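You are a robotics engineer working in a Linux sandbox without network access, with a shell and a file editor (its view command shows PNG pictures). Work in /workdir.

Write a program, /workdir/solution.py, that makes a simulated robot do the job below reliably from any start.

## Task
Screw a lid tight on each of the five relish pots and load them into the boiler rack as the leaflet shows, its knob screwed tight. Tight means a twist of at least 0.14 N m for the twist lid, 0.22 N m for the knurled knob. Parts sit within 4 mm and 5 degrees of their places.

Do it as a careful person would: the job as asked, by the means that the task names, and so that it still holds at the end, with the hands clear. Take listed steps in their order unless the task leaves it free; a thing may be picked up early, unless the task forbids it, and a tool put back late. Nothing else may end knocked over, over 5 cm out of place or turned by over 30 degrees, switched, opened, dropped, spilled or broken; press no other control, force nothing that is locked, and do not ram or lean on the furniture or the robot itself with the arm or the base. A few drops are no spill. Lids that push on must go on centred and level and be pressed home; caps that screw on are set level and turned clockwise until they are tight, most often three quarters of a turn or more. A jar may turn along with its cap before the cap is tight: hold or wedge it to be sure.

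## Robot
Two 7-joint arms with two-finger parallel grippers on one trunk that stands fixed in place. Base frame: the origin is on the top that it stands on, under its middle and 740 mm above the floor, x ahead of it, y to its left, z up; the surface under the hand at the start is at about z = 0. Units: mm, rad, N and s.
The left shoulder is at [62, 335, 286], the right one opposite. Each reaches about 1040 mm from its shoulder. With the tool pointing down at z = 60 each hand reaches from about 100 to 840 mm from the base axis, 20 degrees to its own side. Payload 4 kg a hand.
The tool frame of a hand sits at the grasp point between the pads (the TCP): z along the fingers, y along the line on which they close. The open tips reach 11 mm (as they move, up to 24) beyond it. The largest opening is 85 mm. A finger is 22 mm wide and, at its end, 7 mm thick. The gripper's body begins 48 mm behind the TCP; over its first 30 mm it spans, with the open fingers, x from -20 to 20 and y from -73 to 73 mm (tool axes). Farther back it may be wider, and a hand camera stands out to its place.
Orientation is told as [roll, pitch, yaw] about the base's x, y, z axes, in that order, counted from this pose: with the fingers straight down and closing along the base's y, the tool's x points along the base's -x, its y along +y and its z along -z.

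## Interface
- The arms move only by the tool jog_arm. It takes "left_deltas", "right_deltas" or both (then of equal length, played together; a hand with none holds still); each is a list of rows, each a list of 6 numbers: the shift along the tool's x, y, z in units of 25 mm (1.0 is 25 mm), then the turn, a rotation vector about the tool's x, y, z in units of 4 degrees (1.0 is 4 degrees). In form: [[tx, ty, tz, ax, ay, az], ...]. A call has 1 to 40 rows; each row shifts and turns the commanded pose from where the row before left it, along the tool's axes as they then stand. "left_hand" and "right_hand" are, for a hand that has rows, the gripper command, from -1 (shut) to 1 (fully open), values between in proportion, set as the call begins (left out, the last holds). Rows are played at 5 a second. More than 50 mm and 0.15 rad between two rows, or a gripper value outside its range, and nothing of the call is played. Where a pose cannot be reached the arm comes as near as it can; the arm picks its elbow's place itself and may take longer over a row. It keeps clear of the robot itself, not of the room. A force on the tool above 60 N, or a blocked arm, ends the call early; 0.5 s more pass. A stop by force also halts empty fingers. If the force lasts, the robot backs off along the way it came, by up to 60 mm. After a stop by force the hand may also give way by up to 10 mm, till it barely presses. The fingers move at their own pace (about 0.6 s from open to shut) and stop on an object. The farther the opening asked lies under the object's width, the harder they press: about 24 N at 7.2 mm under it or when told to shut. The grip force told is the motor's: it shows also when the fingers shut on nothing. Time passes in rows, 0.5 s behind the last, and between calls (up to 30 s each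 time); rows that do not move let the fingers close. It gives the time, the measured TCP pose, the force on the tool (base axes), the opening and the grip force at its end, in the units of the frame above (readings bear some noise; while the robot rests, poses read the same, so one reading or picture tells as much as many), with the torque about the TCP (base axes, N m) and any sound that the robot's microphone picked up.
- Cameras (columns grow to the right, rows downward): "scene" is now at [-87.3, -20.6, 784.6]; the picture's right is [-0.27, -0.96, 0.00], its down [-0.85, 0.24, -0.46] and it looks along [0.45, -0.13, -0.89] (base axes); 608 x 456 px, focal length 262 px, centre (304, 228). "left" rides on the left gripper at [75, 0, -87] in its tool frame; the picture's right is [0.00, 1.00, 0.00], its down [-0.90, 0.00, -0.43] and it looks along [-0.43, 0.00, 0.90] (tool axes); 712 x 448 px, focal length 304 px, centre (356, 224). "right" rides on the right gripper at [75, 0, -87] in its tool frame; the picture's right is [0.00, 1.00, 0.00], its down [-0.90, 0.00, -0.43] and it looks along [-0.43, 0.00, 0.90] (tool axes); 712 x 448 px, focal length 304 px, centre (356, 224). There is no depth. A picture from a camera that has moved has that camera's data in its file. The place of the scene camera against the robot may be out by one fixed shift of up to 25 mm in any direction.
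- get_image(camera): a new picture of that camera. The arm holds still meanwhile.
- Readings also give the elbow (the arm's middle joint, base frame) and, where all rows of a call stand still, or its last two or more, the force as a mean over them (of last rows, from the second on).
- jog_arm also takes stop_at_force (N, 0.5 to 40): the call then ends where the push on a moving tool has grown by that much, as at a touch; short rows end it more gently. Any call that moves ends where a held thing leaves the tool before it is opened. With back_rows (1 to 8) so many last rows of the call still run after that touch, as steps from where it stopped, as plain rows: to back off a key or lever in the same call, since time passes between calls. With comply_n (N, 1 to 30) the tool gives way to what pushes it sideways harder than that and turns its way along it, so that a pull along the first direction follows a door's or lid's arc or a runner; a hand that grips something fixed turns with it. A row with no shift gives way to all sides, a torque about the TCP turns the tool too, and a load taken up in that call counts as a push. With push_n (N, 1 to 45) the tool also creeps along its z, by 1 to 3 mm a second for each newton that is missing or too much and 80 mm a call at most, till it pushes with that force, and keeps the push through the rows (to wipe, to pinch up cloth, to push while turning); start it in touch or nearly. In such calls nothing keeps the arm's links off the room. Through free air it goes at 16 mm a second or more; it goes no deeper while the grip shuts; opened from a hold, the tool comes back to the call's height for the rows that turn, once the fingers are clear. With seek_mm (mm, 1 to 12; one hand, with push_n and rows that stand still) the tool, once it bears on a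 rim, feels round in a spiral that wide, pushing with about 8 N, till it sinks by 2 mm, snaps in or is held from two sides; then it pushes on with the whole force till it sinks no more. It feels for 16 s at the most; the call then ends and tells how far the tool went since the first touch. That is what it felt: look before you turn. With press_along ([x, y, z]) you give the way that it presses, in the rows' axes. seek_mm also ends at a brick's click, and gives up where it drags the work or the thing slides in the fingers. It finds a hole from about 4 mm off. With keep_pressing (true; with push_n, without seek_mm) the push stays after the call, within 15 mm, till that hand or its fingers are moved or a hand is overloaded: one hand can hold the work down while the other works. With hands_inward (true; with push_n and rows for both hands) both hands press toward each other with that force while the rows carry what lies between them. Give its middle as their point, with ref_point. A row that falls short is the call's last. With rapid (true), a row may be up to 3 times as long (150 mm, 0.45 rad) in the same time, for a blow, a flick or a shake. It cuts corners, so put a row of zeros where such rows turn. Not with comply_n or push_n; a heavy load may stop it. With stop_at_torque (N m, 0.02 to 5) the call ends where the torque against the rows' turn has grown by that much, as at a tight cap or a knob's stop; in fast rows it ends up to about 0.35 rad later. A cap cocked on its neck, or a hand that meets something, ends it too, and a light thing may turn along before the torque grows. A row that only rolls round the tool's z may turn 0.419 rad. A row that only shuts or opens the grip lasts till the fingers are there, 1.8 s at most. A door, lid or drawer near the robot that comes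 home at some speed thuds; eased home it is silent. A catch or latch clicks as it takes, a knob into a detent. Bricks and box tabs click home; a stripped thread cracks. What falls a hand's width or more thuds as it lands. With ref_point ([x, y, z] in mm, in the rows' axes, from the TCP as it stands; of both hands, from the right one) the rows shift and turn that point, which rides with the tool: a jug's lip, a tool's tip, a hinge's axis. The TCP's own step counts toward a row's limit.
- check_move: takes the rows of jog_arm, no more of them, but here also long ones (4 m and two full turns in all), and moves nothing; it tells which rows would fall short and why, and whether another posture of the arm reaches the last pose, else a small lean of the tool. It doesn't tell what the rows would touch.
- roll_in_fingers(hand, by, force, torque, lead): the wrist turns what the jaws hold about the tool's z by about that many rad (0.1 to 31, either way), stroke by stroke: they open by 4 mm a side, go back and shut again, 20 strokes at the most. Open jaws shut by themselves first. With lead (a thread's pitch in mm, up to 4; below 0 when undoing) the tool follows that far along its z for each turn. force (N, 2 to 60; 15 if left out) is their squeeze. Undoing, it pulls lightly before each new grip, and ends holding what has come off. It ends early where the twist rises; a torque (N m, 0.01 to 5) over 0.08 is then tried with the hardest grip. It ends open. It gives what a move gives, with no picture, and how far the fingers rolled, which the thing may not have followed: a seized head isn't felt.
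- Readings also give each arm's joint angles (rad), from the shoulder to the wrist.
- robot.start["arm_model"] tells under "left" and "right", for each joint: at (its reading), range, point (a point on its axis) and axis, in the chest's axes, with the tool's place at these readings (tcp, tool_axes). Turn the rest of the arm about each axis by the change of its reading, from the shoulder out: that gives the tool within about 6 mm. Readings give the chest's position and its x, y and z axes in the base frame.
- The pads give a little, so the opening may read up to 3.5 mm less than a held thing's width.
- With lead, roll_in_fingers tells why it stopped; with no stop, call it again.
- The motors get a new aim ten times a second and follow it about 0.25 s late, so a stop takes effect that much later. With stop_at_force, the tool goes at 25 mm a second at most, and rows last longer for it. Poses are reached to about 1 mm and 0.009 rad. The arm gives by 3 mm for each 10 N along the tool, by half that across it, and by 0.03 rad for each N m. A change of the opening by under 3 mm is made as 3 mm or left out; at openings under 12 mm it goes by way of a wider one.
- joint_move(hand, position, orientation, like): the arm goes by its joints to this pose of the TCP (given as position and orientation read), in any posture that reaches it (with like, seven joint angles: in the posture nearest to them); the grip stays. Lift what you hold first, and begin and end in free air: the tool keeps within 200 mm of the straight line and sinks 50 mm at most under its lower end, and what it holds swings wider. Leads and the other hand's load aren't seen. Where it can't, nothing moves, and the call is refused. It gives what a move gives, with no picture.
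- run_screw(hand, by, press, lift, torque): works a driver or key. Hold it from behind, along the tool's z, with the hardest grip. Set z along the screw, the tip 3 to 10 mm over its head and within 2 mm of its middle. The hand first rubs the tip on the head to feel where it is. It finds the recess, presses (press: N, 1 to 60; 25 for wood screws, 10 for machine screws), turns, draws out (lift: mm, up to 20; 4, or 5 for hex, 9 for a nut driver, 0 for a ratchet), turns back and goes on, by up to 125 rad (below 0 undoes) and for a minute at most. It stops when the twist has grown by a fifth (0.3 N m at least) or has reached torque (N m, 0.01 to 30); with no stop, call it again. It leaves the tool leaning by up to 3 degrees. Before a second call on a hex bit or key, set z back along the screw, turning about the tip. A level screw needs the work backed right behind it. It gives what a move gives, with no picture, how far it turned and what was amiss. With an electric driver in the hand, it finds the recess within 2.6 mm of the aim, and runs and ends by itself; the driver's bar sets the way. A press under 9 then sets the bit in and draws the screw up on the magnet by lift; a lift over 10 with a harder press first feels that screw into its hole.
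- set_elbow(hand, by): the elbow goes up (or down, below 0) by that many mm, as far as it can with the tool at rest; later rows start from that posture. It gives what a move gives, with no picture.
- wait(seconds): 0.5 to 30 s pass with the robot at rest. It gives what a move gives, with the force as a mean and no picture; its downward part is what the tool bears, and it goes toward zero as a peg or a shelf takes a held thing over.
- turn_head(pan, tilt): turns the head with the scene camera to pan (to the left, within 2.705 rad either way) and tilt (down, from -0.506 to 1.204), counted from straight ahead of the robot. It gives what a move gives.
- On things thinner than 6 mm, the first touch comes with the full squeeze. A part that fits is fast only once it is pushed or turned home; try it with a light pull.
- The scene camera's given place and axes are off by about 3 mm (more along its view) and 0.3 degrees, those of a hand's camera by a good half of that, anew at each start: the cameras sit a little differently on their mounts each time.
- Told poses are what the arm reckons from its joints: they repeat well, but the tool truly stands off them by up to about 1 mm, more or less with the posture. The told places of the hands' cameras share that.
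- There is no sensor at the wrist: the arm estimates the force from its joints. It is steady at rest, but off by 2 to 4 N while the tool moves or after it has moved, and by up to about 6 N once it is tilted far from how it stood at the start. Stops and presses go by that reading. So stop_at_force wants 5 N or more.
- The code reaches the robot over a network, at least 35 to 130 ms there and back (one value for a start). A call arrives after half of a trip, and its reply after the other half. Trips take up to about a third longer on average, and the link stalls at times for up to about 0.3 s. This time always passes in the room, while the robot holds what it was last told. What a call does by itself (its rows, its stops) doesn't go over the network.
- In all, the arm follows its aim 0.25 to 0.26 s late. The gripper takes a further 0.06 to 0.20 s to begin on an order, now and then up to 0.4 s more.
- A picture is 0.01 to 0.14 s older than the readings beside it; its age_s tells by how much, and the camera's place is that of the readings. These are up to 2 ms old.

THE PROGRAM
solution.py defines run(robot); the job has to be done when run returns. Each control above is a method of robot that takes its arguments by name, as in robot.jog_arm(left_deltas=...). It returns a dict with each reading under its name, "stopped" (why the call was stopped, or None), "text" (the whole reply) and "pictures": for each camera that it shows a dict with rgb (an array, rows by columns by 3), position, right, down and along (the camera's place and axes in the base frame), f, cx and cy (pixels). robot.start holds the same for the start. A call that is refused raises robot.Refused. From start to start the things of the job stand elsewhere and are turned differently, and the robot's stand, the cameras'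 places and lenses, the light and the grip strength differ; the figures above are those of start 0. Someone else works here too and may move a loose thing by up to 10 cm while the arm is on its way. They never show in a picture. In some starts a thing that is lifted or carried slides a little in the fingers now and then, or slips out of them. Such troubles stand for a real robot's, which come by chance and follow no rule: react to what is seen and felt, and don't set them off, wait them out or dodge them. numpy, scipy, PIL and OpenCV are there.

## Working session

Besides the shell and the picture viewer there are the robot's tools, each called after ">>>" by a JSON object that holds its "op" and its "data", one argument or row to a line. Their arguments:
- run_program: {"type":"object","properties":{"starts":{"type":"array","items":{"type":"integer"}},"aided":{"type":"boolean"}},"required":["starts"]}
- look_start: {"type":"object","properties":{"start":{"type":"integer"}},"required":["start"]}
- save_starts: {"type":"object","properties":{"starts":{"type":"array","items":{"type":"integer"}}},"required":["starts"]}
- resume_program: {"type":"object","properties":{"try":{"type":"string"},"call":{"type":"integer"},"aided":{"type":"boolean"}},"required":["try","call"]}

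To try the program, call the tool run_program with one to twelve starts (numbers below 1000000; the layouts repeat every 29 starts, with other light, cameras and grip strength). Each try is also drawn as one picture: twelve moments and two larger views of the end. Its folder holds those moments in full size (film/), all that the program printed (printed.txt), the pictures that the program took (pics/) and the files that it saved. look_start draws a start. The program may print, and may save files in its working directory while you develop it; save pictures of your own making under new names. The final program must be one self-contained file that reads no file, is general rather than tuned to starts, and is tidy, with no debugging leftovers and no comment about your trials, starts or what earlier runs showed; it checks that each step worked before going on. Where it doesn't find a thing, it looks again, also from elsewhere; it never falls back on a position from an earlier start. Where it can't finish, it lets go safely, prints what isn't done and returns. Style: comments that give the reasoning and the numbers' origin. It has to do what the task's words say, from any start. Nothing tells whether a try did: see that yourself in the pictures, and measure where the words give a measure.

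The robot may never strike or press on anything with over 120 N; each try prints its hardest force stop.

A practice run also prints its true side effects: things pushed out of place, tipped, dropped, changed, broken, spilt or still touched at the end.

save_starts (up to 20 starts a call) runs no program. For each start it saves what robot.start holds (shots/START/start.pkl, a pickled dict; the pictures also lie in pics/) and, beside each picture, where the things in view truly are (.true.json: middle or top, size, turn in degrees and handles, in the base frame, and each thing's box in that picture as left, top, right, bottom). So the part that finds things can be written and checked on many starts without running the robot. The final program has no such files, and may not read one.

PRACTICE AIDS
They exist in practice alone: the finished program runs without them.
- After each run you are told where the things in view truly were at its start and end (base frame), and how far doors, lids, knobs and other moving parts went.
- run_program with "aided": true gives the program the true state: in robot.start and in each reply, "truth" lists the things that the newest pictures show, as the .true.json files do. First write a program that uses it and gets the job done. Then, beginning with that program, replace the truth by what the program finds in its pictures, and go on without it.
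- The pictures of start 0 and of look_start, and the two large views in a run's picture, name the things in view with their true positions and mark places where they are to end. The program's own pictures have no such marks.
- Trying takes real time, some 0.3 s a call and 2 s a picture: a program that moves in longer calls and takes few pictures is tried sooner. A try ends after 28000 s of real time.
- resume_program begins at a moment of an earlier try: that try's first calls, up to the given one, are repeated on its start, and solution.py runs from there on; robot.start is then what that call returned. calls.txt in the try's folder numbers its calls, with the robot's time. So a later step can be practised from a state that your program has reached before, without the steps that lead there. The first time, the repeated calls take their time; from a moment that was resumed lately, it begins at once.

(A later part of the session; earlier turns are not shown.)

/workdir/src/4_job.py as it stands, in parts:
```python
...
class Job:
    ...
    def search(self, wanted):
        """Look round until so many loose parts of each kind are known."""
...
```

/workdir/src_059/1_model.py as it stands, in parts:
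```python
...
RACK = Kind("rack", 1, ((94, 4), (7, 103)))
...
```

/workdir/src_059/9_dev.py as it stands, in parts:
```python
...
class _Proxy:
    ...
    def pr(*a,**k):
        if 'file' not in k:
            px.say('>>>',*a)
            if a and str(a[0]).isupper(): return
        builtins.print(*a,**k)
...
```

```bash
cd /workdir && cat src/2_eyes.py
```

```text
# ---------------------------------------------------------------------------- outlines

@dataclass(frozen=True, eq=False)
class Rim:
    """Points along an upright wall that has this colour on its inside.

    Points and outward normals are complex numbers, x + iy, in the thing's own frame. Where the
    wall faces the camera its outline is its bottom edge, elsewhere its top edge.
    """
    colour: str
    points: np.ndarray
    normals: np.ndarray
    bottom: object
    top: object
    depth: float = 20.0   # how far inside the wall the colour is sure


def round_rim(colour, radius, bottom, top, count, middles=(0,), depth=20.0):
    """The rim of a cylinder; a radius below zero stands for a bore."""
    spokes = np.exp(2j * pi * np.arange(count) / count)
    points = np.concatenate([middle + abs(radius) * spokes for middle in middles])
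    return Rim(colour, points, np.tile(np.sign(radius) * spokes, len(middles)), bottom, top, depth)


# For each kind its rims, and the least mean contrast that tells it from a chance likeness. Radii
# and heights are those at which the colours' edges show in close pictures. The relish is seen
# through the pot's mouth: the glass bounds it on the near side, its own level on the far side.
OUTLINES = {
    RACK: ([round_rim("grey", 94, 0, 4, 90)], 0.45),
    DISC: ([round_rim("blue", 67.5, 1.5, 2.7, 60)], 0.45),
    DIVIDER: ([round_rim("blue", radius, 19, 29, 12, RING_ORBIT * np.exp(1j * FIFTH * np.arange(5)), depth=1.0)
               for radius in (30.5, -28.5)], 0.08),
    POT: ([round_rim("relish", 21.1, 68, 63, 36)], 0.42),
    LID: ([round_rim("gold", 25.8, -0.7, 9, 36)], 0.3),
    KNOB: ([round_rim("black", 17, 27, 28.5, 32)], 0.45),
    CLOSED_POT: ([round_rim("gold", 25.8, 58.6, 68.3, 36)], 0.3),
}
KNOB_SHANK = round_rim("black", 12, 0, 0, 32)   # shows under the head when the knob is held
# The rack's holes lie on four circles, each with a hole in each of the five straight rows.
HOLES = round_rim("dark", 2.5, PLATE_TOP, PLATE_TOP, 4, [
    radius * np.exp(2j * pi * n / count)
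    for radius, count in ((30, 10), (46, 15), (62, 20), (78, 25)) for n in range(count)])

# The ways in which a place (x, y, z, angle) may be free, each scaled to shift an outline by a mm.
SLIDES, RISES, TURNS = [[1, 0, 0, 0], [0, 1, 0, 0]], [[0, 0, 1, 0]], [[0, 0, 0, 1 / RING_ORBIT]]


def joint_rims(things):
    """The rims of all these things as one outline, about the first one's foot."""
    return [replace(rim, points=complex(*(thing.foot - things[0].foot)[:2]) + rim.points * np.exp(1j * thing.angle),
                    normals=rim.normals * np.exp(1j * thing.angle),
                    bottom=rim.bottom + thing.foot[2], top=rim.top + thing.foot[2])
            for thing in things for rim in OUTLINES[thing.kind][0]]


def hull(thing, margin=3.0):
    """Points whose hull encloses the thing; of a post or hub only as much as of the part under it."""
    radius, top = thing.kind.solids[0]
    return thing.foot + np.vstack([circle(radius + margin, z, 20) for z in (0, top + margin)])


def finger_hulls(opening):
    """The pads and the links behind them, in tool axes, as the hand camera shows them."""
    tip, face = tip_reach(opening), opening / 2
    pad = (face - 1, tip + 1), (face + 8, tip + 1), (face + 16, tip - 6), (face - 1, tip - 40), (face + 16, tip - 40)
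    link = (face - 4, tip - 36), (face + 33, tip - 44), (4, -56), (face + 36, -75), (4, -75)
    return [np.array([(x, side * y, z) for x in (-half, half) for y, z in corners])
            for corners, half in ((pad, 12), (link, 20)) for side in (1, -1)]


class Leaflet:
    """The leaflet on its stand: a wedge, given by the middle of its lower edge and the way it leans."""
    HALF_WIDTH, DEPTH, HEIGHT, LEAN = 210.0, 193.0, 265.0, radians(30)

    def __init__(self, front, angle):
        self.front, self.back, self.along = front, heading(angle), heading(angle + pi / 2)

    @classmethod
    def rims(cls):
        """Its lower edge, and the lower half of its sides, which have the table behind them."""
        across, up = np.linspace(-1, 1, 12) * (cls.HALF_WIDTH - 15), np.linspace(15, 140, 6)
        sides = [Rim("paper", up * tan(cls.LEAN) + side * cls.HALF_WIDTH, np.full(6, side), up, up)
                 for side in (1j, -1j)]
        return [Rim("paper", 1j * across, np.full(12, -1 + 0j), 0, 0), *sides]

    def hull(self):
        profile = (-3, 0), (self.DEPTH, 0), (self.HEIGHT * tan(self.LEAN), self.HEIGHT + 5)
        return np.array([self.front + side * (self.HALF_WIDTH + 5) * self.along + back * self.back + z * UP
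                         for side in (1, -1) for back, z in profile])

    def distance(self, points):
        offsets = points - self.front
        behind, beside = offsets @ self.back, np.abs(offsets @ self.along) - self.HALF_WIDTH
        across = np.maximum(behind - self.DEPTH, offsets[:, 2] * sin(self.LEAN) - behind * cos(self.LEAN))
        outside = np.where((beside > 0) & (across > 0), np.hypot(beside, across), np.maximum(beside, across))
        return np.maximum(outside, offsets[:, 2] - self.HEIGHT)


class Table:
    """The table's top, which lies square to the robot."""

    def __init__(self, low, high):
        self.low, self.high = low, high
        self.edges = [(heading(0), high[0]), (heading(pi / 2), high[1]),
                      (heading(pi), -low[0]), (heading(-pi / 2), -low[1])]

    def grid(self, step, margin):
        axes = [np.arange(low + margin, high - margin, step) for low, high in zip(self.low, self.high)]
        return np.stack(np.meshgrid(*axes, 0.0, indexing="ij"), axis=-1).reshape(-1, 3)


# ---------------------------------------------------------------------------- pictures

def ramp(values, low, high):
    return np.clip((values - low) / (high - low), 0, 1)


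def lattice(counts):
    return np.array(list(product(*(range(-count, count + 1) for count in counts))), float)


class Picture:
    """A picture with its geometry, and maps of how much each pixel looks like each material."""
    # The robot stands on the table, so the places between its arms lie on the top; most are bare.
    BEFORE_ROBOT = Table((120, -240), (480, 240)).grid(3, margin=0)[None]

    def __init__(self, shot, tints):
        """tints counts the tints at those places in all of this camera's pictures; this one is added."""
        self.position = np.array(shot["position"], float)
        self.axes = np.array([shot["right"], shot["down"], shot["along"]], float)
        self.focal, self.centre = shot["f"], np.array([shot["cx"], shot["cy"]]) - 0.5
        # The ratios of red and blue to green do not change with the light's strength, and a
        # camera's cast only shifts their logarithms. The commonest tint is the table's.
        red, green, blue = cv2.split(np.log(cv2.GaussianBlur(np.float32(shot["rgb"]), (0, 0), 0.7) + 4))
        red, blue, lit = red - green, blue - green, green > np.log(50)
        seen = (self.pick(np.where(lit, ratio, np.nan), self.BEFORE_ROBOT)[0] for ratio in (red, blue))
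        counts, reds, blues = np.histogram2d(*seen, tints.shape, ((-0.9, 1.1), (-1.4, 0.6)))
        tints += counts * np.exp(-5 * blues[:-1])   # yellow counts for more, or the leaflet's even white might win
        row, column = np.unravel_index(cv2.GaussianBlur(tints, (0, 0), 1.5).argmax(), tints.shape)
        # Blue, grey, the table and gold lie near one line of tints, at a yellow of -0.9, 0, 1 and 2.
        # Red tells how far off that line a pixel is, and light how much brighter than the table nearby.
        self.yellow = 1 + (float(blues[column:column + 2].mean()) - blue) / 0.4
        self.red = (red - float(reds[row:row + 2].mean())) / 0.4 - 0.25 * (self.yellow - 1)
        table = np.float32(lit & (np.hypot(self.yellow - 1, self.red) < 0.2))
        usual = (green * (table + 1e-3)).sum() / (table + 1e-3).sum()
        self.light = green - (cv2.blur(green * table, (121, 121)) + 0.02 * usual) / (cv2.blur(table, (121, 121)) + 0.02)
        self.light[green > np.log(250)] *= 3   # what is clipped is brighter than it shows
        self.hidden = np.zeros(green.shape, np.uint8)
        self.maps = {}

    def paint(self, colour):
        yellow, red, light = self.yellow, self.red, self.light
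        match colour:
            case "table":
                return ramp(np.hypot(yellow - 1, 2 * red), 0.6, 0.3) * ramp(light, -1.0, -0.7)
            case "paper":
                return 1 - self.paint("table")
            case "gold":   # its highlights are paler, but brighter than the table
                return np.maximum(ramp(yellow, 1.15, 1.6), ramp(light, 0.15, 0.35) * ramp(yellow, 0.4, 0.8))
            case "relish":   # from pale pink in a highlight to deep red
                return 1.3 * np.sqrt(ramp(red, 0.1, 2.4))
            case "red":      # relish behind glass, highlights and all
                return ramp(red, 0.1, 0.5)
            case "blue":
                return ramp(yellow + red, 0.9, -1.2)
            case "grey":
                return ramp(yellow, 0.95, 0.05) * ramp(yellow, -0.7, -0.3) * ramp(red, 0.5, 0.2)
            case "black":   # its top is a dull grey, its sides mirror the table darkly
                return ramp(0.6 * (1 - yellow) - light, 0.4, 1.4) * ramp(yellow, -0.7, -0.3) * ramp(red, 0.5, 0.2)
            case "dark":   # the divider's blue rings are left out
                return np.where(self.paint("blue") > 0.6, np.nan, -light)

    def project(self, points):
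        seen = (points - self.position) @ self.axes.T
        return np.clip(self.centre + self.focal * seen[..., :2] / np.maximum(seen[..., 2:], 1), -30000, 30000)

    def covered(self, hulls):
        mask = np.zeros_like(self.hidden)
        for points in hulls:
            if ((points - self.position) @ self.axes[2]).max() > 1:
                cv2.fillConvexPoly(mask, cv2.convexHull(np.int32(self.project(points) + 0.5)), 1)
        return mask

    def silhouettes(self, fallen):
        """The colour and the mask of each of its cylinders, of which the nearer hide the farther."""
        hulls, nearer = fallen.hulls(), 0
        for index in np.argsort([np.linalg.norm(points.mean(axis=0) - self.position) for points in hulls]):
            mask = self.covered([hulls[index]])
            yield SHAPES[fallen.kind][index][0], mask & ~np.uint8(nearer)
            nearer = mask | nearer

    def without(self, hulls):
        """The same picture, less what these hulls cover."""
        picture = copy(self)
        picture.hidden, picture.maps = self.hidden | self.covered(hulls), {}
        return picture

    def strength(self, colour):
        """The colour's map, with NaN for what is hidden."""
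        if colour not in self.maps:
            self.maps[colour] = np.float32(np.where(self.hidden, np.nan, self.paint(colour)))
        return self.maps[colour]

    def pick(self, values, points):
        """The values of a map at rows of points; NaN where they are out of view."""
        pixels = np.float32(self.project(points))
        return np.vstack([cv2.remap(values, part, None, cv2.INTER_LINEAR, borderValue=np.nan)
                          for part in np.array_split(pixels, len(pixels) // 30000 + 1)])

    def sample(self, colour, points):
        return self.pick(self.strength(colour), points)

    def contrast(self, rims, places, gap):
        """How much more colour there is just inside the rims than outside, for places (x, y, z, angle)."""
        middles, turns = places[:, :1] + 1j * places[:, 1:2], np.exp(1j * places[:, 3:])
        # An edge is smeared over a pixel or so to each side.
        gap = np.maximum(gap, 1.2 * np.linalg.norm(places[:, :3] - self.position, axis=1, keepdims=True) / self.focal)
        parts = []
        for rim in rims:
            points, normals = middles + rim.points * turns, rim.normals * turns
            facing = ((complex(*self.position[:2]) - points) * normals.conj()).real > 0
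            z = places[:, 2:3] + np.where(facing, rim.bottom, rim.top)
            inside, outside = (self.sample(rim.colour, np.dstack([xy.real, xy.imag, z]))
                               for xy in (points - np.minimum(gap, rim.depth) * normals, points + gap * normals))
            parts.append(inside - outside)
        return np.hstack(parts)

    def scores(self, rims, places, gap, in_view=1.0):
        """The mean contrast for each place; less of it counts where less than this share is in view."""
        parts = (self.contrast(rims, part, gap) for part in np.array_split(places, len(places) // 1000 + 1))
        return np.concatenate([np.nan_to_num(part).mean(axis=1) / np.maximum(np.isfinite(part).mean(axis=1), in_view)
                               for part in parts])

    def likeness(self, kind, place, in_view):
        """The outline's contrast there as a multiple of the least one; none unless this share is in view."""
        rims, least = OUTLINES[kind]
        contrast = self.contrast(rims, place[None], 1.5)
        return np.nanmean(contrast) / least if np.isfinite(contrast).mean() >= in_view else 0.0

    def stands_free(self, thing):
        """Whether the table shows round it. That tells the knob from black parts of the robot."""
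        radius, top = thing.kind.solids[0]
        around = self.sample("table", thing.foot + circle(radius + 9, top, 24)[None])
        return np.nan_to_num(around, nan=0.5).mean() > (0.62 if thing.kind is KNOB else 0.2)

    def bare(self, thing):
        """Whether mostly the table shows where the thing's body or hub would be."""
        radius, top = thing.kind.solids[-1]
        body = thing.foot + np.array([circle(0.7 * radius, z, 6) for z in np.linspace(0, top, 4)])
        return np.nan_to_num(self.sample("table", body)).mean() > 0.55


def fit(pictures, rims, places, step, moves, in_view=1.0):
    """The place where the rims show best: the best of these, refined along the moves in ever finer steps."""
    while True:
        scores = sum(picture.scores(rims, places, 0.75 * step, in_view) for picture in pictures)
        best, step = places[scores.argmax()], step / 2
        if step < 0.1:
            return best
        places = best + step * lattice([2] * len(moves)) @ moves


def fit_near(picture, thing, reach, moves=SLIDES, in_view=1.0):
    """The place where the thing shows best, within that reach of where it is thought to be."""
    step, moves = min(4.0, reach / 2), moves + TURNS * (thing.kind is DIVIDER)
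    places = [*thing.foot, thing.angle] + step * lattice([int(np.ceil(reach / step))] * len(moves)) @ moves
    return fit([picture], OUTLINES[thing.kind][0], places, step, moves, in_view)


def sightings(picture, table, kinds):
    """The things on the table that the picture shows. What one covers cannot be taken for another."""
    found, grid = [], table.grid(5, margin=15)
    grid = grid[np.linalg.norm(grid - picture.position, axis=1) < 1200]   # beyond, the knob is under 9 pixels wide
    for kind in kinds:
        rims, least = OUTLINES[kind]
< truncated lines 278-304 >
...(self, link, room):
        self.link, self.room = link, room
        self.sought = KINDS
        self.refuted = []   # what was seen from afar but not from close by
        self.tints = defaultdict(lambda: np.zeros((200, 200)))
        self.shifts = defaultdict(lambda: np.zeros(3))   # each camera's true place less the told one

    def take(self, camera):
        picture = Picture(self.link.call("get_image", camera=camera)["pictures"][camera], self.tints[camera])
        return picture.without([self.room.leaflet.hull()] if self.room.leaflet else [])

    def from_head(self, pan):
        self.link.call("turn_head", pan=pan, tilt=1.15)
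        picture = self.take("scene")
        picture.position += self.shifts["scene"]
        # The black fingertips would pass for the knob.
        box = np.array(list(product((-45, 45), (-95, 95), (-130, 40))))
        return picture.without([arm.at + box @ arm.axes.T for arm in self.room.arms])

    def from_hand(self, arm):
        picture = self.take(arm.name)
        picture.position += self.shifts[arm.name] @ picture.axes
        picture.hidden[-25:] = 1   # the palm
        return picture.without([arm.at + points @ arm.axes.T for points in finger_hulls(arm.width)])

    # ------------------------------------------------------------------ the first survey

    def map_room(self, from_head, from_hands):
        """Find the table, the leaflet and the things, and how far the head camera's told place is out."""
        for _ in range(2):
            self.room.table = self.find_table(from_head + from_hands)
            self.room.leaflet = self.find_leaflet(from_head + from_hands)
            far, near = ([picture.without([self.room.leaflet.hull()]) for picture in pictures]
                         for pictures in (from_head, from_hands))
            if not self.shifts["scene"].any():
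                self.shifts["scene"] = self.head_shift(far, near)
                for picture in from_head:
                    picture.position += self.shifts["scene"]
        for picture in far + near:
            self.update(picture)

    @staticmethod
    def find_table(pictures):
        """The largest yellow patch; its neighbours are of other colours."""
        xs, ys = np.arange(-700, 1500, 10.0), np.arange(-1200, 1200, 10.0)
        plane = np.stack(np.meshgrid(xs, ys, 0.0, indexing="ij"), axis=-1)[:, :, 0]
        yellow = np.any([picture.sample("table", plane) > 0.7 for picture in pictures], axis=0)
        count, patches, sizes, _ = cv2.connectedComponentsWithStats(
            cv2.morphologyEx(np.uint8(yellow), cv2.MORPH_OPEN, np.ones((5, 5))))
        if count < 2:
            raise Trouble("no table in sight")
        top = patches == 1 + sizes[1:, cv2.CC_STAT_AREA].argmax()
        xs, ys = (axis[lengths > 0.25 * lengths.max()] for axis, lengths in ((xs, top.sum(1)), (ys, top.sum(0))))
        return Table((xs[0], ys[0]), (xs[-1], ys[-1]))

    def find_leaflet(self, pictures):
        table = self.room.table
        places = np.array([(*foot, angle) for foot in table.grid(24, 60) for angle in np.arange(54) * 2 * pi / 54])
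        # Its stand is on the table too, which rules out the table's own edges.
        backs = places[:, :2] + Leaflet.DEPTH * np.column_stack([np.cos(places[:, 3]), np.sin(places[:, 3])])
        places = places[((backs > table.low) & (backs < table.high)).all(axis=1)]
        place = fit(pictures, Leaflet.rims(), places, 24, SLIDES + [[0, 0, 0, 1 / Leaflet.HALF_WIDTH]])
        return Leaflet(place[:3], place[3])

    def head_shift(self, from_head, from_hands):
        """The shift that brings the things in the head's pictures onto those in the hands' pictures."""
        sure = [thing for picture in from_hands for thing in sightings(picture, self.room.table, KINDS)]
        slopes, misses = [], []
        for picture in from_head:
            for thing in sightings(picture, self.room.table, KINDS):
                ray = thing.foot + UP * thing.kind.solids[0][1] - picture.position
                for twin in sure:
                    if twin.kind is thing.kind and apart(twin.foot, thing.foot) < 50:
                        slopes += [[1, 0, -ray[0] / ray[2]], [0, 1, -ray[1] / ray[2]]]
                        misses += list((twin.foot - thing.foot)[:2])
        slopes = np.reshape(slopes, (-1, 3))
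        return least_squares(lambda shift: [*(slopes @ shift - misses), *(shift / 8)], np.zeros(3),
                             loss="soft_l1", f_scale=3).x

    def calibrate(self, arm, pictures, rack):
        """The rack stands at one place on the table, so where it seems to be tells the camera's error."""
        seeming = [fit_near(picture, rack, 8, SLIDES + RISES)[:3] for picture in pictures]
        slopes = [np.hstack([np.eye(3)[:, :2], -picture.axes.T]) for picture in pictures]
        x, y, *shift = np.linalg.lstsq(np.vstack(slopes), np.hstack(seeming), rcond=None)[0]
        rack.foot = np.array([x, y, 0.0])
        self.shifts[arm.name] += shift

    # ------------------------------------------------------------------ keeping track

    def update(self, picture):
        """Add what is newly in sight, move what has been moved, and forget what is gone."""
        room = self.room
        picture = picture.without(map(hull, room.loaded))
        seen = sightings(picture, room.table, [kind for kind in self.sought if kind is not RACK or not room.loaded])
        room.loose = [old for old in room.loose if old.kind is RACK or not picture.bare(old)
                      or any(apart(new.foot, old.foot) < old.kind.radius for new in room.known(old.kind, seen))]
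        for new in seen:
            old = min(room.known(new.kind), key=lambda old: apart(old.foot, new.foot), default=None)
            if not old or (new.kind is not RACK and apart(old.foot, new.foot) > 1.7 * new.kind.radius):
                # A refuted thing counts again only when it shows from close by, within 350 mm.
                ghosts = room.known(new.kind, self.refuted) if new.blur > 3.5 else []
                if all(apart(new.foot, ghost.foot) > 25 for ghost in ghosts):
                    room.loose.append(new)
            elif new.blur < old.blur or apart(old.foot, new.foot) > new.blur + old.blur:
                old.foot, old.angle, old.blur = new.foot, new.angle, new.blur

    @staticmethod
    def measure(picture, thing, reach=8.0, least=0.7):
        """Fit the thing's place anew, within that reach; False if it does not show there.

        A thing that is expected needs less contrast than a new one: highlights can pale it.
        """
        place = fit_near(picture, thing, reach, in_view=0.4)
        if picture.likeness(thing.kind, place, 0.3) < least:
            return False
        thing.foot, thing.angle, thing.blur = place[:3], place[3], 1.0
        return True

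    def confirm(self, picture, thing):
        """Whether the thing shows within 3 mm of its place."""
        twin = copy(thing)
        return self.measure(picture, twin) and apart(twin.foot, thing.foot) < 3

    def measure_rack(self, picture, rack):
        """Fit the rack and what is in it as one piece, which someone may have moved; False if it does not show."""
        stack = [rack, *self.room.loaded]
        rims, moves = joint_rims(stack), SLIDES + TURNS
        near = [*rack.foot, 0] + 3 * lattice([2, 2, 2]) @ moves
        far = fit_near(picture, rack, 130) * [1, 1, 1, 0] + 3 * lattice([60]) @ TURNS
        places = np.array([fit([picture], rims, first, 3, moves, in_view=0.3) for first in (near, far)])
        # What lies under other parts adds no contrast, so a true fit scores from 0.2 up.
        scores = picture.scores(rims, places, 1.5, in_view=0.3)
        if scores.max() < 0.15:
            return False
        *foot, angle = places[int(scores[1] > 1.3 * scores[0])]
        axis, moved = rack.foot, apart(foot, rack.foot) > 12
        for thing in stack:
            thing.foot = swung(thing.foot, axis, angle) + foot - axis
            # The divider turns freely on the post, but the heavy rack turns only if it is moved.
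            thing.angle += angle * (moved or thing is not rack)
        return True

    def measure_holes(self, picture, rack):
        """The rack's own angle shows only in its holes. Round pots only the outer ones show, 14 degrees apart."""
        pots = [hull(thing, margin=1.0) for thing in self.room.loaded if thing.kind in POTS]
        places = [*rack.foot, rack.angle] + lattice([6 if pots else 36]) @ TURNS
        rack.angle = fit([picture.without(pots)], [HOLES], places, 1, TURNS)[3]

    @staticmethod
    def measure_load(picture, arm):
        """Allow for what the load has slid in the fingers; False if it does not show between them."""
        thing, load = arm.carried(), arm.load
        rims = OUTLINES[thing.kind][0] + [KNOB_SHANK] * (thing.kind is KNOB)
        # It slides straight down, or was grasped a little ahead or behind. Both at once would be along the
        # line of sight, where only its size tells, and that is spoilt by a like colour behind it.
        # The knob's sides do not even show against the black fingers, so a large shift of it counts as a slide.
        forwards = [[*heading(arm.pose.yaw), 0]]
        near = lattice([1, 1]) @ (forwards + RISES)
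        far = np.vstack([lattice([0 if thing.kind is KNOB else 6]) @ forwards, (lattice([6]) - 6) @ RISES])
        besides = [[*arm.axes[:, 1], 0]] + TURNS * (thing.kind is DIVIDER)
        firsts = [*thing.foot, thing.angle] + lattice([2, 12][:len(besides)]) @ besides
        places = np.array([fit([picture], rims, np.vstack(firsts + shifts[:, None]), 0.7, forwards + RISES + besides,
                               in_view=0.3) for shifts in (near, far)])
        # A fit scatters by 2 mm, more than the grasp does. So it counts only if it is clearly
        # better than any fit near the place where the thing was grasped.
        stayed, slid = picture.scores(rims, places, 1.5, in_view=0.3)
        *foot, angle = places[int(slid > 1.1 * stayed)]
        if slid > 1.1 * stayed:
            load.offset = arm.axes.T @ (foot - arm.at) * [1, 0, 1]
        load.angle = angle - arm.pose.yaw
        return max(stayed, slid) > 0.25

    # ------------------------------------------------------------------ parts that have fallen

    def strange(self, picture, kind):
        """The maps of this kind's colours, less the pots and lids that are known."""
        things = self.room.loose + self.room.loaded
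        closed = self.room.known(CLOSED_POT, things)
        lids = self.room.known(LID) + [Thing(LID, pot.foot + UP * (LID_HOME - PLATE_TOP)) for pot in closed]
        known = {"red": self.room.known(POT, things) + closed, "gold": lids, "black": []}
        return {colour: picture.without([hull(thing, margin=0.5) for thing in known[colour]]).strength(colour)
                for colour, *_ in SHAPES[kind]}

    def patches(self, picture, kind):
        """The places of patches that have this kind's colours and about its size, but are no known thing."""
        table, rack = self.room.table, self.room.known(RACK)[0]
        coloured = np.any([strength > 0.7 for strength in self.strange(picture, kind).values()], axis=0)
        mask = cv2.morphologyEx(np.uint8(coloured), cv2.MORPH_OPEN, np.ones((3, 3)))
        _, _, sizes, middles = cv2.connectedComponentsWithStats(mask)
        for size, middle in zip(sizes[1:, cv2.CC_STAT_AREA], middles[1:]):
            ray = np.append((middle - picture.centre) / picture.focal, 1) @ picture.axes
            high, low = ((z - picture.position[2]) / ray[2] for z in (POST_TOP, max(10, kind.height / 2)))
            in_rack = apart(picture.position + high * ray, rack.foot) < RACK.radius
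            depth = high if in_rack else low
            place, area = picture.position + depth * ray, size * (depth / picture.focal) ** 2 / np.linalg.norm(ray)
            # A lid on edge covers 600 mm2 and a closed pot up to 4000; but of what lies between the pots, little shows.
            least = 200 if in_rack and kind is not KNOB else 550
            under = picture.position[:2] - ray[:2] * picture.position[2] / ray[2]
            if depth > 0 and least < area < 5000 and (table.low < under).all() and (under < table.high).all():
                yield place

    def fit_fallen(self, pictures, kind, place):
        """The part near this place whose silhouettes cover most of its colours and least of any other; or None."""
        maps = [self.strange(picture, kind) for picture in pictures]
        gains = [{colour: np.nan_to_num(strength - 0.5) for colour, strength in view.items()} for view in maps]

        def lying(values):
            return Fallen(kind, values[:3], Rotation.from_rotvec([*values[3:], 0]))

        def loss(values):
            part = lying(values)
            covers = sum(cv2.mean(gain[colour], mask)[0] * cv2.countNonZero(mask)
                         for picture, gain in zip(pictures, gains) for colour, mask in picture.silhouettes(part))
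            return 100 * max(0, -3 - part.bottom) - covers   # nothing lies under the table's top

        def refined(first):
            simplex = np.vstack([first, first + np.diag([6, 6, 6, 0.4, 0.4])])
            options = dict(initial_simplex=simplex, xatol=0.05, fatol=5)
            return minimize(loss, first, method="Nelder-Mead", options=options)

        # A wide search finds the middle, but may settle on a wrong tilt: so other tilts are tried as well.
        bounds = [(middle - 45, middle + 45) for middle in place[:2]] + [(0, place[2] + 40)] + [(-pi, pi)] * 2
        rough = differential_evolution(loss, bounds, popsize=12, tol=0.003, polish=False, seed=0).x
        tilts = [rough[3:], (0, 0), (pi, 0), *circle(pi / 2, 0, 8)[:, :2]]
        best = lying(min((refined(np.array([*rough[:3], *tilt])) for tilt in tilts), key=lambda result: result.fun).x)
        if kind is POT and abs(best.axis[2]) > cos(radians(25)):
            # From above its silhouette is much the same either way up, but only the mouth has the bright outline.
            pot = Thing(POT, best.middle + SHAPES[POT][-1][-1] * best.axis * np.sign(best.axis[2]) - 63 * UP)
            if any(self.measure(picture, copy(pot), reach=4, least=1.2) for picture in pictures) != (best.axis[2] > 0):
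                best.turn *= Rotation.from_euler("x", pi)
        # Unlike a shadow or a glare, a part stands out from what is round it.
        inside, around = [], []
        for picture, view in zip(pictures, maps):
            whole = picture.covered(best.hulls())
            inside += [view[colour][mask > 0] for colour, mask in picture.silhouettes(best)]
            around += [strength[cv2.dilate(whole, np.ones((11, 11))) > whole] for strength in view.values()]
        inside, around = np.concatenate(inside), np.concatenate(around)
        shows = np.isfinite(inside).sum() > 0.12 * len(inside) and np.nanmean(inside) - np.nanmean(around) > 0.5
        return best if shows else None
```

```bash
cd /workdir && cat > dev/lidstat.py <<'E'
import re,glob,sys,numpy as np,json
rows=[]
for f in sorted(glob.glob('runs/0[3-9]*_start*/log.txt')):
    L=open(f).read().split('\n')
    i=0
    for i,l in enumerate(L):
        if 'set_lid/spin' in l and 'push_n' in l:
            blk=L[max(0,i-16):i+1]
            def pos(l): return np.array(json.loads(re.search(r'(\[[-0-9., ]*\]) F',l).group(1)))
            ld=[x for x in blk if 'LOAD lid' in x and 'err' in x]; me=[x for x in blk if 'MEAS pot' in x and 'err' in x]
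            fe=[x for x in blk if 'insert/feel' in x]; pr=[x for x in blk if 'set_lid/press' in x]
            gr=[x for x in L[max(0,i-40):i] if 'take_hold/grip' in x]
            if not(ld and me and fe and pr and gr): continue
            e=lambda x:np.array(json.loads(re.search(r'err (\[[-0-9., ]*\])',x).group(1)))
            z0=pos(gr[-1])[2]
            t=re.findall(r'L\([-0-9,]* y-?\d+ t(\d+)\)',l)
            seek=sum('seek' in x for x in blk)
            ang=float(re.search(r' a(-?\d+)',l).group(1))
            rows.append((f.split('/')[1],l.split()[0],l.split()[2],*(e(me[-1])-e(ld[-1]))[:2],*e(ld[-1]),pos(fe[0])[2]-z0,pos(pr[-1])[2]-z0,pos(l)[2]-z0,int(t[0]) if t else -1,seek,ang))
print(len(rows))
A=np.array([r[3:] for r in rows],float)
off=np.hypot(A[:,0],A[:,1])
print('offset pct',np.percentile(off,[50,75,90,97,100]).round(2),'mean',A[:,:2].mean(0).round(2))
ok=A[:,8]<2
for n,c in(('contact',5),('pressed',6),('spun',7)): print(n,np.percentile(A[ok,c],[0,2,25,50,75,98,100]).round(1))
for a in np.unique(A[:,10]): m=ok&(A[:,10]==a); print('stroke',a,m.sum(),'sunk',np.percentile((A[:,6]-A[:,7])[m],[0,2,50,98,100]).round(1),'end',np.percentile(A[m,7],[0,2,50,98,100]).round(1))
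for r,o,k in zip(rows,off,ok):
    if o>2.3 or not k or r[-2] or r[10]>65.5: print(r[:3],np.round(r[3:],1).tolist(),round(o,1))
E
python dev/lidstat.py | head -70
```

```text
259
offset pct [1.41 1.99 2.63 3.46 5.52] mean [-0.03  0.21]
contact [63.  65.3 65.9 66.1 66.3 70.4 71.8]
pressed [60.9 63.4 65.9 66.  66.2 68.7 71.2]
spun [58.  61.  63.1 63.3 63.5 64.1 68.5]
stroke 170.0 246 sunk [2.  2.3 2.8 5.3 5.6] end [58.  61.  63.3 64.1 68.5]
('030_start122', '471', 'l') [0.5, -2.2, -0.2, 0.6, 0.4, 70.1, 65.6, 63.2, 0.0, 1.0, 170.0] 2.3
('030_start136', '502', 'l') [4.0, 3.8, -1.1, -1.7, 0.5, 67.8, 67.8, 62.9, 0.0, 0.0, 170.0] 5.5
('030_start151', '241', 'l') [-2.4, 1.2, 0.3, -0.7, -0.1, 66.0, 65.9, 62.6, 0.0, 0.0, 170.0] 2.7
('030_start151', '309', 'l') [-2.7, 3.0, 0.2, -2.2, 0.0, 68.7, 68.5, 63.8, 0.0, 0.0, 170.0] 4.0
('030_start151', '394', 'l') [-2.0, 1.9, -0.3, -1.3, 0.5, 69.4, 65.4, 62.8, 1.0, 1.0, 170.0] 2.8
('034_start121', '47', 'l') [2.1, 1.2, -1.3, -0.2, -0.1, 66.4, 66.4, 63.5, 0.0, 0.0, 170.0] 2.4
('036_start121', '41', 'l') [0.5, 0.0, 0.5, 0.9, -0.4, 65.8, 65.7, 63.5, 14.0, 0.0, 170.0] 0.5
('040_start201', '245', 'l') [2.5, 0.2, -2.1, 0.7, -0.5, 68.7, 68.4, 64.5, 0.0, 0.0, 170.0] 2.5
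('040_start203', '317', 'r') [-0.9, 2.3, 0.3, -0.7, 0.1, 70.3, 64.5, 61.2, 1.0, 1.0, 170.0] 2.5
('040_start204', '179', 'l') [1.3, -0.4, 0.5, 0.0, -0.5, 70.0, 65.6, 63.0, 0.0, 1.0, 170.0] 1.4
('040_start205', '410', 'l') [1.4, 3.3, -0.2, -1.1, 0.2, 68.1, 68.0, 62.4, 0.0, 0.0, 170.0] 3.6
('040_start205', '483', 'l') [3.2, 3.4, -1.5, -1.9, -0.3, 67.4, 67.4, 63.9, 3.0, 0.0, 170.0] 4.7
('040_start206', '409', 'r') [0.8, -0.7, 0.4, 0.3, 0.1, 69.9, 65.9, 63.1, 0.0, 1.0, 170.0] 1.1
('040_start207', '228', 'r') [-2.1, 1.8, 0.6, -0.8, 0.5, 66.5, 66.5, 63.5, 0.0, 0.0, 170.0] 2.8
('040_start207', '448', 'r') [-1.6, 2.2, -0.3, -2.0, -0.4, 66.2, 66.2, 63.7, 0.0, 0.0, 170.0] 2.7
('040_start207', '513', 'r') [-2.6, 0.2, 1.1, -0.3, 0.1, 68.5, 68.5, 63.2, 0.0, 0.0, 170.0] 2.6
('040_start210', '311', 'l') [1.1, -1.5, 0.4, 1.1, -0.1, 71.8, 65.6, 62.8, 0.0, 1.0, 170.0] 1.9
('040_start211', '480', 'r') [-1.4, 1.9, 0.1, -0.9, 0.5, 65.3, 65.3, 62.6, 0.0, 0.0, 170.0] 2.4
('053_start224', '343', 'r') [1.5, -2.4, 0.1, 0.7, 0.2, 68.2, 66.4, 63.3, 0.0, 0.0, 170.0] 2.8
('053_start226', '259', 'l') [1.3, -1.8, 0.5, 1.6, 0.5, 70.2, 65.6, 63.2, 0.0, 1.0, 170.0] 2.2
('053_start228', '344', 'r') [-2.3, 0.2, 1.2, -1.0, -0.1, 65.9, 65.9, 63.6, 2.0, 0.0, 170.0] 2.3
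('053_start228', '453', 'r') [-0.8, 0.4, 0.3, -1.4, -0.9, 71.0, 71.0, 68.3, 0.0, 0.0, 170.0] 0.9
('053_start230', '234', 'l') [-2.3, 0.1, 0.7, -0.8, 0.2, 71.6, 65.9, 63.0, 0.0, 1.0, 170.0] 2.3
('053_start230', '433', 'l') [-2.7, -0.9, 1.2, -0.2, -0.1, 66.2, 65.9, 62.7, 0.0, 0.0, 170.0] 2.8
('053_start232', '322', 'r') [-1.6, 1.6, 0.6, -1.6, -0.3, 69.6, 65.3, 62.6, 0.0, 1.0, 170.0] 2.3
('053_start233', '425', 'l') [-2.0, -2.8, 1.3, 0.6, 0.6, 70.8, 65.3, 62.1, 0.0, 1.0, 170.0] 3.4
('060_start237', '355', 'l') [-0.4, 2.6, -0.5, -1.2, -0.4, 65.9, 65.9, 63.0, 0.0, 0.0, 170.0] 2.6
('060_start238', '241', 'l') [1.3, -2.4, -0.2, 1.0, -0.1, 67.9, 67.9, 63.8, 0.0, 0.0, 170.0] 2.7
('060_start238', '511', 'l') [0.3, -1.8, 0.6, 0.7, 0.5, 71.2, 61.9, 58.9, 0.0, 1.0, 170.0] 1.8
('060_start239', '476', 'l') [2.4, 3.2, -1.7, -1.7, 0.1, 68.7, 68.6, 63.3, 0.0, 0.0, 170.0] 4.0
('060_start240', '182', 'l') [-2.1, -2.2, 1.0, 0.2, -0.3, 68.8, 68.7, 64.4, 0.0, 0.0, 170.0] 3.0
('060_start241', '186', 'l') [2.6, 0.9, -1.1, -0.0, -0.2, 68.2, 68.3, 63.8, 1.0, 0.0, 170.0] 2.8
('060_start241', '502', 'l') [0.6, 2.4, -0.2, -1.0, 0.4, 69.0, 68.4, 64.0, 2.0, 0.0, 170.0] 2.5
('060_start243', '251', 'r') [-1.4, -0.5, 1.0, -0.6, -1.4, 69.4, 69.3, 66.7, 0.0, 0.0, 170.0] 1.5
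('060_start244', '227', 'l') [-1.8, -1.5, 0.6, -0.1, 0.2, 66.3, 66.2, 63.2, 0.0, 0.0, 170.0] 2.3
('060_start245', '374', 'l') [3.4, 1.5, -1.4, -0.7, 0.4, 65.9, 65.8, 62.9, 0.0, 0.0, 170.0] 3.7
('060_start246', '251', 'l') [-0.4, 2.6, 0.0, -1.8, -0.1, 66.2, 66.1, 63.4, 0.0, 0.0, 170.0] 2.6
('060_start246', '382', 'l') [1.1, 2.1, -1.2, -1.2, -0.4, 66.1, 66.0, 63.3, 1.0, 0.0, 170.0] 2.4
('060_start247', '292', 'l') [1.3, -2.1, -0.1, 1.2, 0.1, 69.9, 63.4, 61.0, 0.0, 1.0, 170.0] 2.5
('060_start247', '368', 'l') [0.5, -2.3, 0.7, 1.1, -0.1, 66.1, 66.1, 62.5, 0.0, 0.0, 170.0] 2.4
('061_start248', '214', 'l') [1.5, -2.0, -0.4, -0.2, 0.5, 68.9, 68.7, 63.2, 0.0, 0.0, 170.0] 2.5
('061_start250', '298', 'l') [0.8, 1.2, -1.5, -2.0, -0.1, 65.9, 65.9, 63.8, 2.0, 0.0, 170.0] 1.4
('061_start251', '232', 'l') [1.9, 1.4, -1.7, -0.0, -0.3, 65.8, 65.8, 63.5, 0.0, 0.0, 170.0] 2.4
('061_start251', '293', 'r') [-2.0, 1.3, 0.2, -1.9, 0.5, 68.2, 68.5, 68.6, 7.0, 0.0, 170.0] 2.4
('061_start251', '331', 'l') [1.4, 0.7, -1.0, 0.5, 0.5, 71.3, 69.1, 68.7, 180.0, 3.0, 170.0] 1.6
('061_start251', '473', 'r') [-2.3, -0.5, 1.0, -0.5, 0.5, 66.1, 66.1, 63.4, 0.0, 0.0, 170.0] 2.4
('061_start253', '532', 'l') [-0.3, -2.6, 0.6, 0.8, -0.1, 67.8, 67.8, 62.6, 0.0, 0.0, 170.0] 2.6
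('061_start254', '215', 'r') [-2.2, -1.2, 2.2, 0.6, 0.5, 66.4, 66.3, 63.5, 1.0, 0.0, 170.0] 2.5
('061_start254', '339', 'r') [-2.4, 1.7, 1.7, -0.8, -0.3, 69.9, 71.2, 68.5, 1.0, 3.0, 170.0] 2.9
('061_start254', '403', 'r') [-1.0, 1.4, 0.4, -0.8, 0.4, 69.3, 65.0, 62.0, 0.0, 1.0, 170.0] 1.7
('061_start255', '265', 'l') [0.5, 2.8, 0.4, -0.2, 0.2, 66.1, 66.2, 63.0, 0.0, 0.0, 170.0] 2.8
('061_start255', '338', 'l') [-0.9, 3.4, 1.6, -1.9, 0.1, 68.4, 68.3, 63.3, 2.0, 0.0, 170.0] 3.5
('061_start255', '408', 'l') [-0.1, 2.8, 0.5, -1.6, -0.1, 65.9, 65.9, 62.8, 0.0, 0.0, 170.0] 2.8
('061_start255', '474', 'l') [1.5, 3.4, -0.5, -1.5, 0.7, 68.9, 68.8, 63.5, 0.0, 0.0, 170.0] 3.7
('061_start259', '227', 'l') [2.0, 1.8, -0.9, -0.5, 0.0, 67.8, 67.8, 63.6, 1.0, 0.0, 170.0] 2.7
('061_start259', '296', 'l') [3.3, 0.2, -1.9, 0.2, -0.3, 68.1, 67.9, 67.4, 7.0, 0.0, 170.0] 3.3
('061_start259', '330', 'r') [-2.6, 1.3, 1.2, -0.6, 0.0, 70.0, 64.0, 63.2, 11.0, 1.0, 170.0] 2.9
('061_start259', '406', 'r') [-1.7, 0.3, 0.2, -0.1, 0.1, 66.1, 65.8, 62.7, 3.0, 0.0, 170.0] 1.7
('061_start259', '475', 'l') [1.5, 0.6, -1.0, -0.2, 0.2, 65.9, 66.0, 64.0, 4.0, 0.0, 170.0] 1.6
('061_start259', '773', 'l') [2.3, 1.7, -0.8, -1.2, -0.7, 67.5, 67.4, 63.7, 3.0, 0.0, 170.0] 2.9
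```

```bash
cd /workdir && cat > dev/lidstat2.py <<'E'
import re,glob,sys,numpy as np,json
from scipy.spatial.transform import Rotation as R
rows=[];names=[]
e=lambda x:np.array(json.loads(re.search(r'err (\[[-0-9., ]*\])',x).group(1)))
for f in sorted(glob.glob('runs/0[4-9]*_start*/log.txt')):
    L=open(f).read().split('\n')
    try: P={r['n']:r for r in map(json.loads,open(f.replace('log.txt','pics.jsonl')))}
    except Exception: continue
    def frame(l):
        r=P[int(l.split()[0])]; A=R.from_euler('xyz',r['read']['orientation']).as_matrix()@np.diag([-1.,1,-1]); return A,r
    for i,l in enumerate(L):
        if 'PIC' in l and 'set_lid/bring' in l and 'LOAD lid' in L[i+1] and 'RACK' in L[i+2] and 'MEAS pot True' in L[i+3]:
            A,r=frame(l)
            pk=[j for j in range(max(0,i-25),i) if 'PIC' in L[j] and 'pick/look' in L[j] and 'MEAS lid' in L[j+1]]
            if len(pk)<2: continue
            B,rb=frame(L[pk[-2]]); C,rc=frame(L[pk[-1]])
            rows.append([*(B.T@e(L[pk[-2]+1]))[:2],*(C.T@e(L[pk[-1]+1]))[:2],*(A.T@e(L[i+1]))[:2],*(A.T@e(L[i+2]))[:2],*(A.T@e(L[i+3]))[:2]]); names.append((f.split('/')[1],r['cam']))
X=np.array(rows); print(len(X))
for k,n in enumerate('pickfar picknear load rack pot'.split()): print(n,'mean',X[:,2*k:2*k+2].mean(0).round(2),'sd',X[:,2*k:2*k+2].std(0).round(2))
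off=X[:,8:10]-X[:,4:6]; print('off mean',off.mean(0).round(2),'sd',off.std(0).round(2))
o2=X[:,6:8]-X[:,4:6]; print('rack-load mean',o2.mean(0).round(2),'sd',o2.std(0).round(2))
o2=X[:,8:10]-X[:,6:8]; print('pot-rack mean',o2.mean(0).round(2),'sd',o2.std(0).round(2))
np.set_printoptions(linewidth=200,suppress=True)
print(np.corrcoef(np.hstack([X,off]).T).round(2))
# per start+hand means
import collections
G=collections.defaultdict(list)
for n,o in zip(names,off): G[n].append(o)
w=np.vstack([np.array(v)-np.mean(v,0) for v in G.values() if len(v)>2]); print('within sd',w.std(0).round(2)*1.15)
E
python dev/lidstat2.py | head -40
```

```text
236
pickfar mean [-0.3  -0.04] sd [0.9  0.94]
picknear mean [ 0.09 -0.1 ] sd [0.92 0.99]
load mean [-0.34  0.02] sd [0.95 0.46]
rack mean [-0.05  0.26] sd [1.3  1.31]
pot mean [0.05 0.05] sd [0.98 0.98]
off mean [0.39 0.02] sd [1.37 0.96]
rack-load mean [0.29 0.24] sd [1.68 1.26]
pot-rack mean [ 0.1  -0.21] sd [0.89 0.73]
[[ 1.    0.2   0.92  0.21  0.73  0.29 -0.3   0.64 -0.22  0.67 -0.66  0.55]
 [ 0.2   1.    0.25  0.94 -0.01  0.13 -0.63  0.12 -0.53  0.21 -0.38  0.15]
 [ 0.92  0.25  1.    0.28  0.68  0.2  -0.29  0.55 -0.22  0.63 -0.63  0.55]
 [ 0.21  0.94  0.28  1.   -0.02  0.11 -0.6   0.1  -0.49  0.21 -0.33  0.16]
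 [ 0.73 -0.01  0.68 -0.02  1.    0.02 -0.08  0.53 -0.    0.53 -0.7   0.54]
 [ 0.29  0.13  0.2   0.11  0.02  1.   -0.13  0.27 -0.01  0.28 -0.02 -0.19]
 [-0.3  -0.63 -0.29 -0.6  -0.08 -0.13  1.   -0.23  0.73 -0.22  0.58 -0.16]
 [ 0.64  0.12  0.55  0.1   0.53  0.27 -0.23  1.   -0.13  0.83 -0.47  0.72]
 [-0.22 -0.53 -0.22 -0.49 -0.   -0.01  0.73 -0.13  1.   -0.13  0.72 -0.13]
 [ 0.67  0.21  0.63  0.21  0.53  0.28 -0.22  0.83 -0.13  1.   -0.46  0.89]
 [-0.66 -0.38 -0.63 -0.33 -0.7  -0.02  0.58 -0.47  0.72 -0.46  1.   -0.47]
 [ 0.55  0.15  0.55  0.16  0.54 -0.19 -0.16  0.72 -0.13  0.89 -0.47  1.  ]]
within sd [0.782  0.6095]
```

```bash
cd /workdir && cat > dev/lidstat3.py <<'E'
import re,glob,sys,numpy as np,json,collections
from scipy.spatial.transform import Rotation as R
e=lambda x:np.array(json.loads(re.search(r'err (\[[-0-9., ]*\])',x).group(1)))
G=collections.defaultdict(list)
for f in sorted(glob.glob('runs/0[56]*_start*/log.txt')):
    L=open(f).read().split('\n')
    try: P={r['n']:r for r in map(json.loads,open(f.replace('log.txt','pics.jsonl')))}
    except Exception: continue
    cur=None
    for l in L:
        if ' PIC ' in l:
            cur=P.get(int(l.split()[0]))
            if cur and cur['step']=='finding the parts': cur=None
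        elif cur and cur['read'] and 'err' in l and 'True' in l:
            k=re.match(r'\s*(RACK|LOAD [a-z ]*?|MEAS [a-z ]*?) True',l).group(1)
            A=R.from_euler('xyz',cur['read']['orientation']).as_matrix()@np.diag([-1.,1,-1])
            if np.abs(e(l)).max()<5: G[f.split('/')[1],cur['cam'],k].append([*e(l)[:2],*(A.T@e(l))[:2],np.arctan2(A[1,0],A[0,0]),*cur['read']['position']])
import pickle; pickle.dump(dict(G),open('/tmp/G.pk','wb'))
runs=sorted({k[0] for k in G})
for r in runs[-24:]:
    print(r,' | '.join(c[0]+' '+' '.join('%s%s'%(n[0] if n=='RACK' else n[5],np.mean(G[r,c,n],0)[:2].round(1).tolist()) for n in('RACK','MEAS lid','MEAS pot') if len(G.get((r,c,n),[]))>1) for c in('left','right')))
E
python dev/lidstat3.py | head -40
```

```text
059_start226 l R[2.2, -0.4] | r 
060_start236 l R[-0.5, -1.0] l[-0.6, -1.1] p[-0.5, -1.5] | r R[0.5, 0.6] l[0.4, 0.2] p[0.4, -0.1]
060_start237 l R[-1.2, 1.7] l[-0.6, 1.5] p[-0.9, 1.6] | r R[-0.8, -0.0] l[0.0, -0.3] p[-0.1, -0.4]
060_start238 l R[1.5, -1.9] l[0.9, -1.7] p[0.8, -1.3] | r 
060_start239 l R[0.2, 2.5] l[0.3, 2.5] p[-0.6, 2.0] | r R[-0.6, 0.6] l[-0.8, -0.2] p[-0.8, -0.2]
060_start240 l R[0.1, -2.3] l[-0.1, -1.2] p[-0.6, -1.0] | r R[1.2, -0.0] l[1.8, -0.0] p[0.5, 1.7]
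060_start241 l R[1.1, 1.5] l[0.1, 0.9] p[0.7, 0.4] | r R[-1.0, 0.7] l[-1.0, -0.1] p[-0.8, 0.5]
060_start242 l R[1.6, -2.2] p[1.0, -2.1] | r R[1.6, -0.1] l[0.5, 0.4] p[0.8, 0.3]
060_start243 l R[-2.3, 1.1] l[-1.9, 1.2] p[-2.4, 1.3] | r R[-0.1, -1.5] l[-0.8, -0.7] p[-0.3, -1.2]
060_start244 l R[-1.0, -2.2] l[-1.0, -1.0] p[-1.0, -1.3] | r R[0.5, -0.5] l[0.4, 0.2] p[-0.1, 0.0]
060_start245 l R[1.6, 1.0] l[0.7, 0.6] p[1.0, 0.4] | r R[0.6, 1.7] l[0.1, 1.3] p[0.3, 1.3]
060_start246 l R[-0.1, 1.7] l[-0.5, 1.2] p[-0.1, 1.1] | r R[-0.2, -0.1] l[-1.3, -0.2] p[-1.4, -0.5]
060_start247 l R[1.2, -2.2] l[0.6, -0.9] p[0.3, -1.3] | r R[0.9, 0.6] p[0.1, 0.4]
061_start248 l R[1.4, -1.2] l[0.6, -0.6] p[0.7, -1.1] | r R[-0.3, -0.3] l[-0.8, 0.6] p[-1.2, -0.5]
061_start249 l R[0.7, 2.1] l[0.9, 2.0] p[0.2, 1.7] | r R[-0.7, 0.2] l[-0.2, -0.0]
061_start250 l R[-1.5, -1.1] l[-1.5, -0.9] p[-1.3, -0.4] | r R[0.5, -1.3] l[0.6, -0.6] p[0.3, -0.9]
061_start251 l R[0.2, 1.4] l[-0.2, 0.8] p[0.1, 1.3] | r R[-1.5, -0.4] l[-1.9, -0.2] p[-1.4, -0.6]
061_start252 l R[-1.0, 1.0] l[-0.5, 0.3] p[-1.0, 0.5] | r R[0.9, -0.6] l[1.0, -0.8] p[0.5, -1.1]
061_start253 l R[0.5, -2.7] l[0.9, -1.7] p[-0.2, -2.5] | r R[0.5, -0.2] l[0.2, 0.4] p[0.4, -0.2]
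061_start254 l R[-1.0, 1.3] p[-1.1, 1.0] | r R[-0.5, -0.3] l[-0.5, -0.7] p[-0.7, 0.0]
061_start255 l R[0.4, 2.6] l[-0.0, 2.7] p[-0.0, 2.5] | r R[-1.5, -0.2] p[-1.1, 0.3]
061_start256 l R[1.7, 0.3] l[0.6, 0.6] p[0.8, 0.6] | r R[0.0, 0.4] l[-0.6, 0.4] p[-0.7, 0.2]
061_start258 l R[-1.2, 1.4] p[-1.3, 1.5] | r R[-1.4, -0.1] l[-0.8, -0.2] p[-1.2, -0.2]
061_start259 l R[1.4, 1.1] l[0.9, 0.9] p[0.8, 1.0] | r R[-0.2, 0.4] l[-1.0, 0.4] p[-1.0, 0.3]
```

```bash
cd /workdir && cat > /tmp/c.py <<'E'
import json,numpy as np,glob
from scipy.spatial.transform import Rotation as R
np.set_printoptions(suppress=True,precision=2,linewidth=200)
for run in ('061_start255','060_start239','061_start253','060_start243','061_start259'):
    P=list(map(json.loads,open(f'/workdir/runs/{run}/pics.jsonl')))
    st=[json.loads(l) for l in open(f'/workdir/runs/{run}/states.jsonl')][-1]
    for c in('left','right'):
        D=[];T=[]
        for r in P:
            if r['cam']==c:
                A=R.from_euler('xyz',r['read']['orientation']).as_matrix()@np.diag([-1.,1,-1])
                d=np.array(r['position'])-r['read']['position']-A@[75,0,-87]; D.append(d);T.append(A.T@d)
        print(run,c,len(D),'base',np.mean(D,0),np.std(D,0),'tool',np.mean(T,0),np.std(T,0),'shift',np.array(st['shifts'][c]))
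E
python /tmp/c.py
```

```text
061_start255 left 66 base [-0.25  1.23 -0.58] [0.15 0.19 0.13] tool [-0.35 -0.7   0.54] [0.81 0.61 0.17] shift [-2.44  2.49 -3.93]
061_start255 right 16 base [-0.49 -0.35  0.05] [0.21 0.17 0.17] tool [-0.37 -0.04 -0.17] [0.32 0.4  0.21] shift [-0.85 -1.12 -2.26]
060_start239 left 38 base [ 0.    1.24 -0.59] [0.24 0.17 0.17] tool [-0.69 -0.64  0.59] [0.67 0.54 0.19] shift [-0.93  0.59  3.32]
060_start239 right 65 base [-0.54 -0.28 -0.  ] [0.19 0.14 0.16] tool [-0.39 -0.03  0.01] [0.26 0.44 0.19] shift [-0.5   0.01 -2.98]
061_start253 left 19 base [ 0.06 -1.68 -0.89] [0.17 0.13 0.16] tool [0.73 1.   0.87] [0.85 0.8  0.19] shift [ 1.03 -2.17  2.15]
061_start253 right 72 base [ 0.84  0.35 -0.09] [0.17 0.15 0.15] tool [0.66 0.15 0.12] [0.38 0.5  0.18] shift [-0.39 -2.03  5.61]
060_start243 left 30 base [-1.46  0.59 -0.86] [0.16 0.15 0.15] tool [-0.8   0.4   0.73] [0.96 0.95 0.38] shift [ 1.91 -1.09 -0.16]
060_start243 right 78 base [ 0.02 -0.83 -0.09] [0.21 0.19 0.16] tool [-0.2   0.44  0.08] [0.51 0.52 0.19] shift [-0.28 -0.82  1.89]
061_start259 left 94 base [ 0.97  0.87 -0.63] [0.16 0.17 0.18] tool [ 0.34 -0.9   0.61] [0.76 0.5  0.24] shift [ 0.15  0.15 -2.01]
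061_start259 right 51 base [-0.59  0.3   0.02] [0.18 0.2  0.14] tool [-0.13 -0.43 -0.06] [0.43 0.3  0.22] shift [ 0.2  -2.14  3.42]
```

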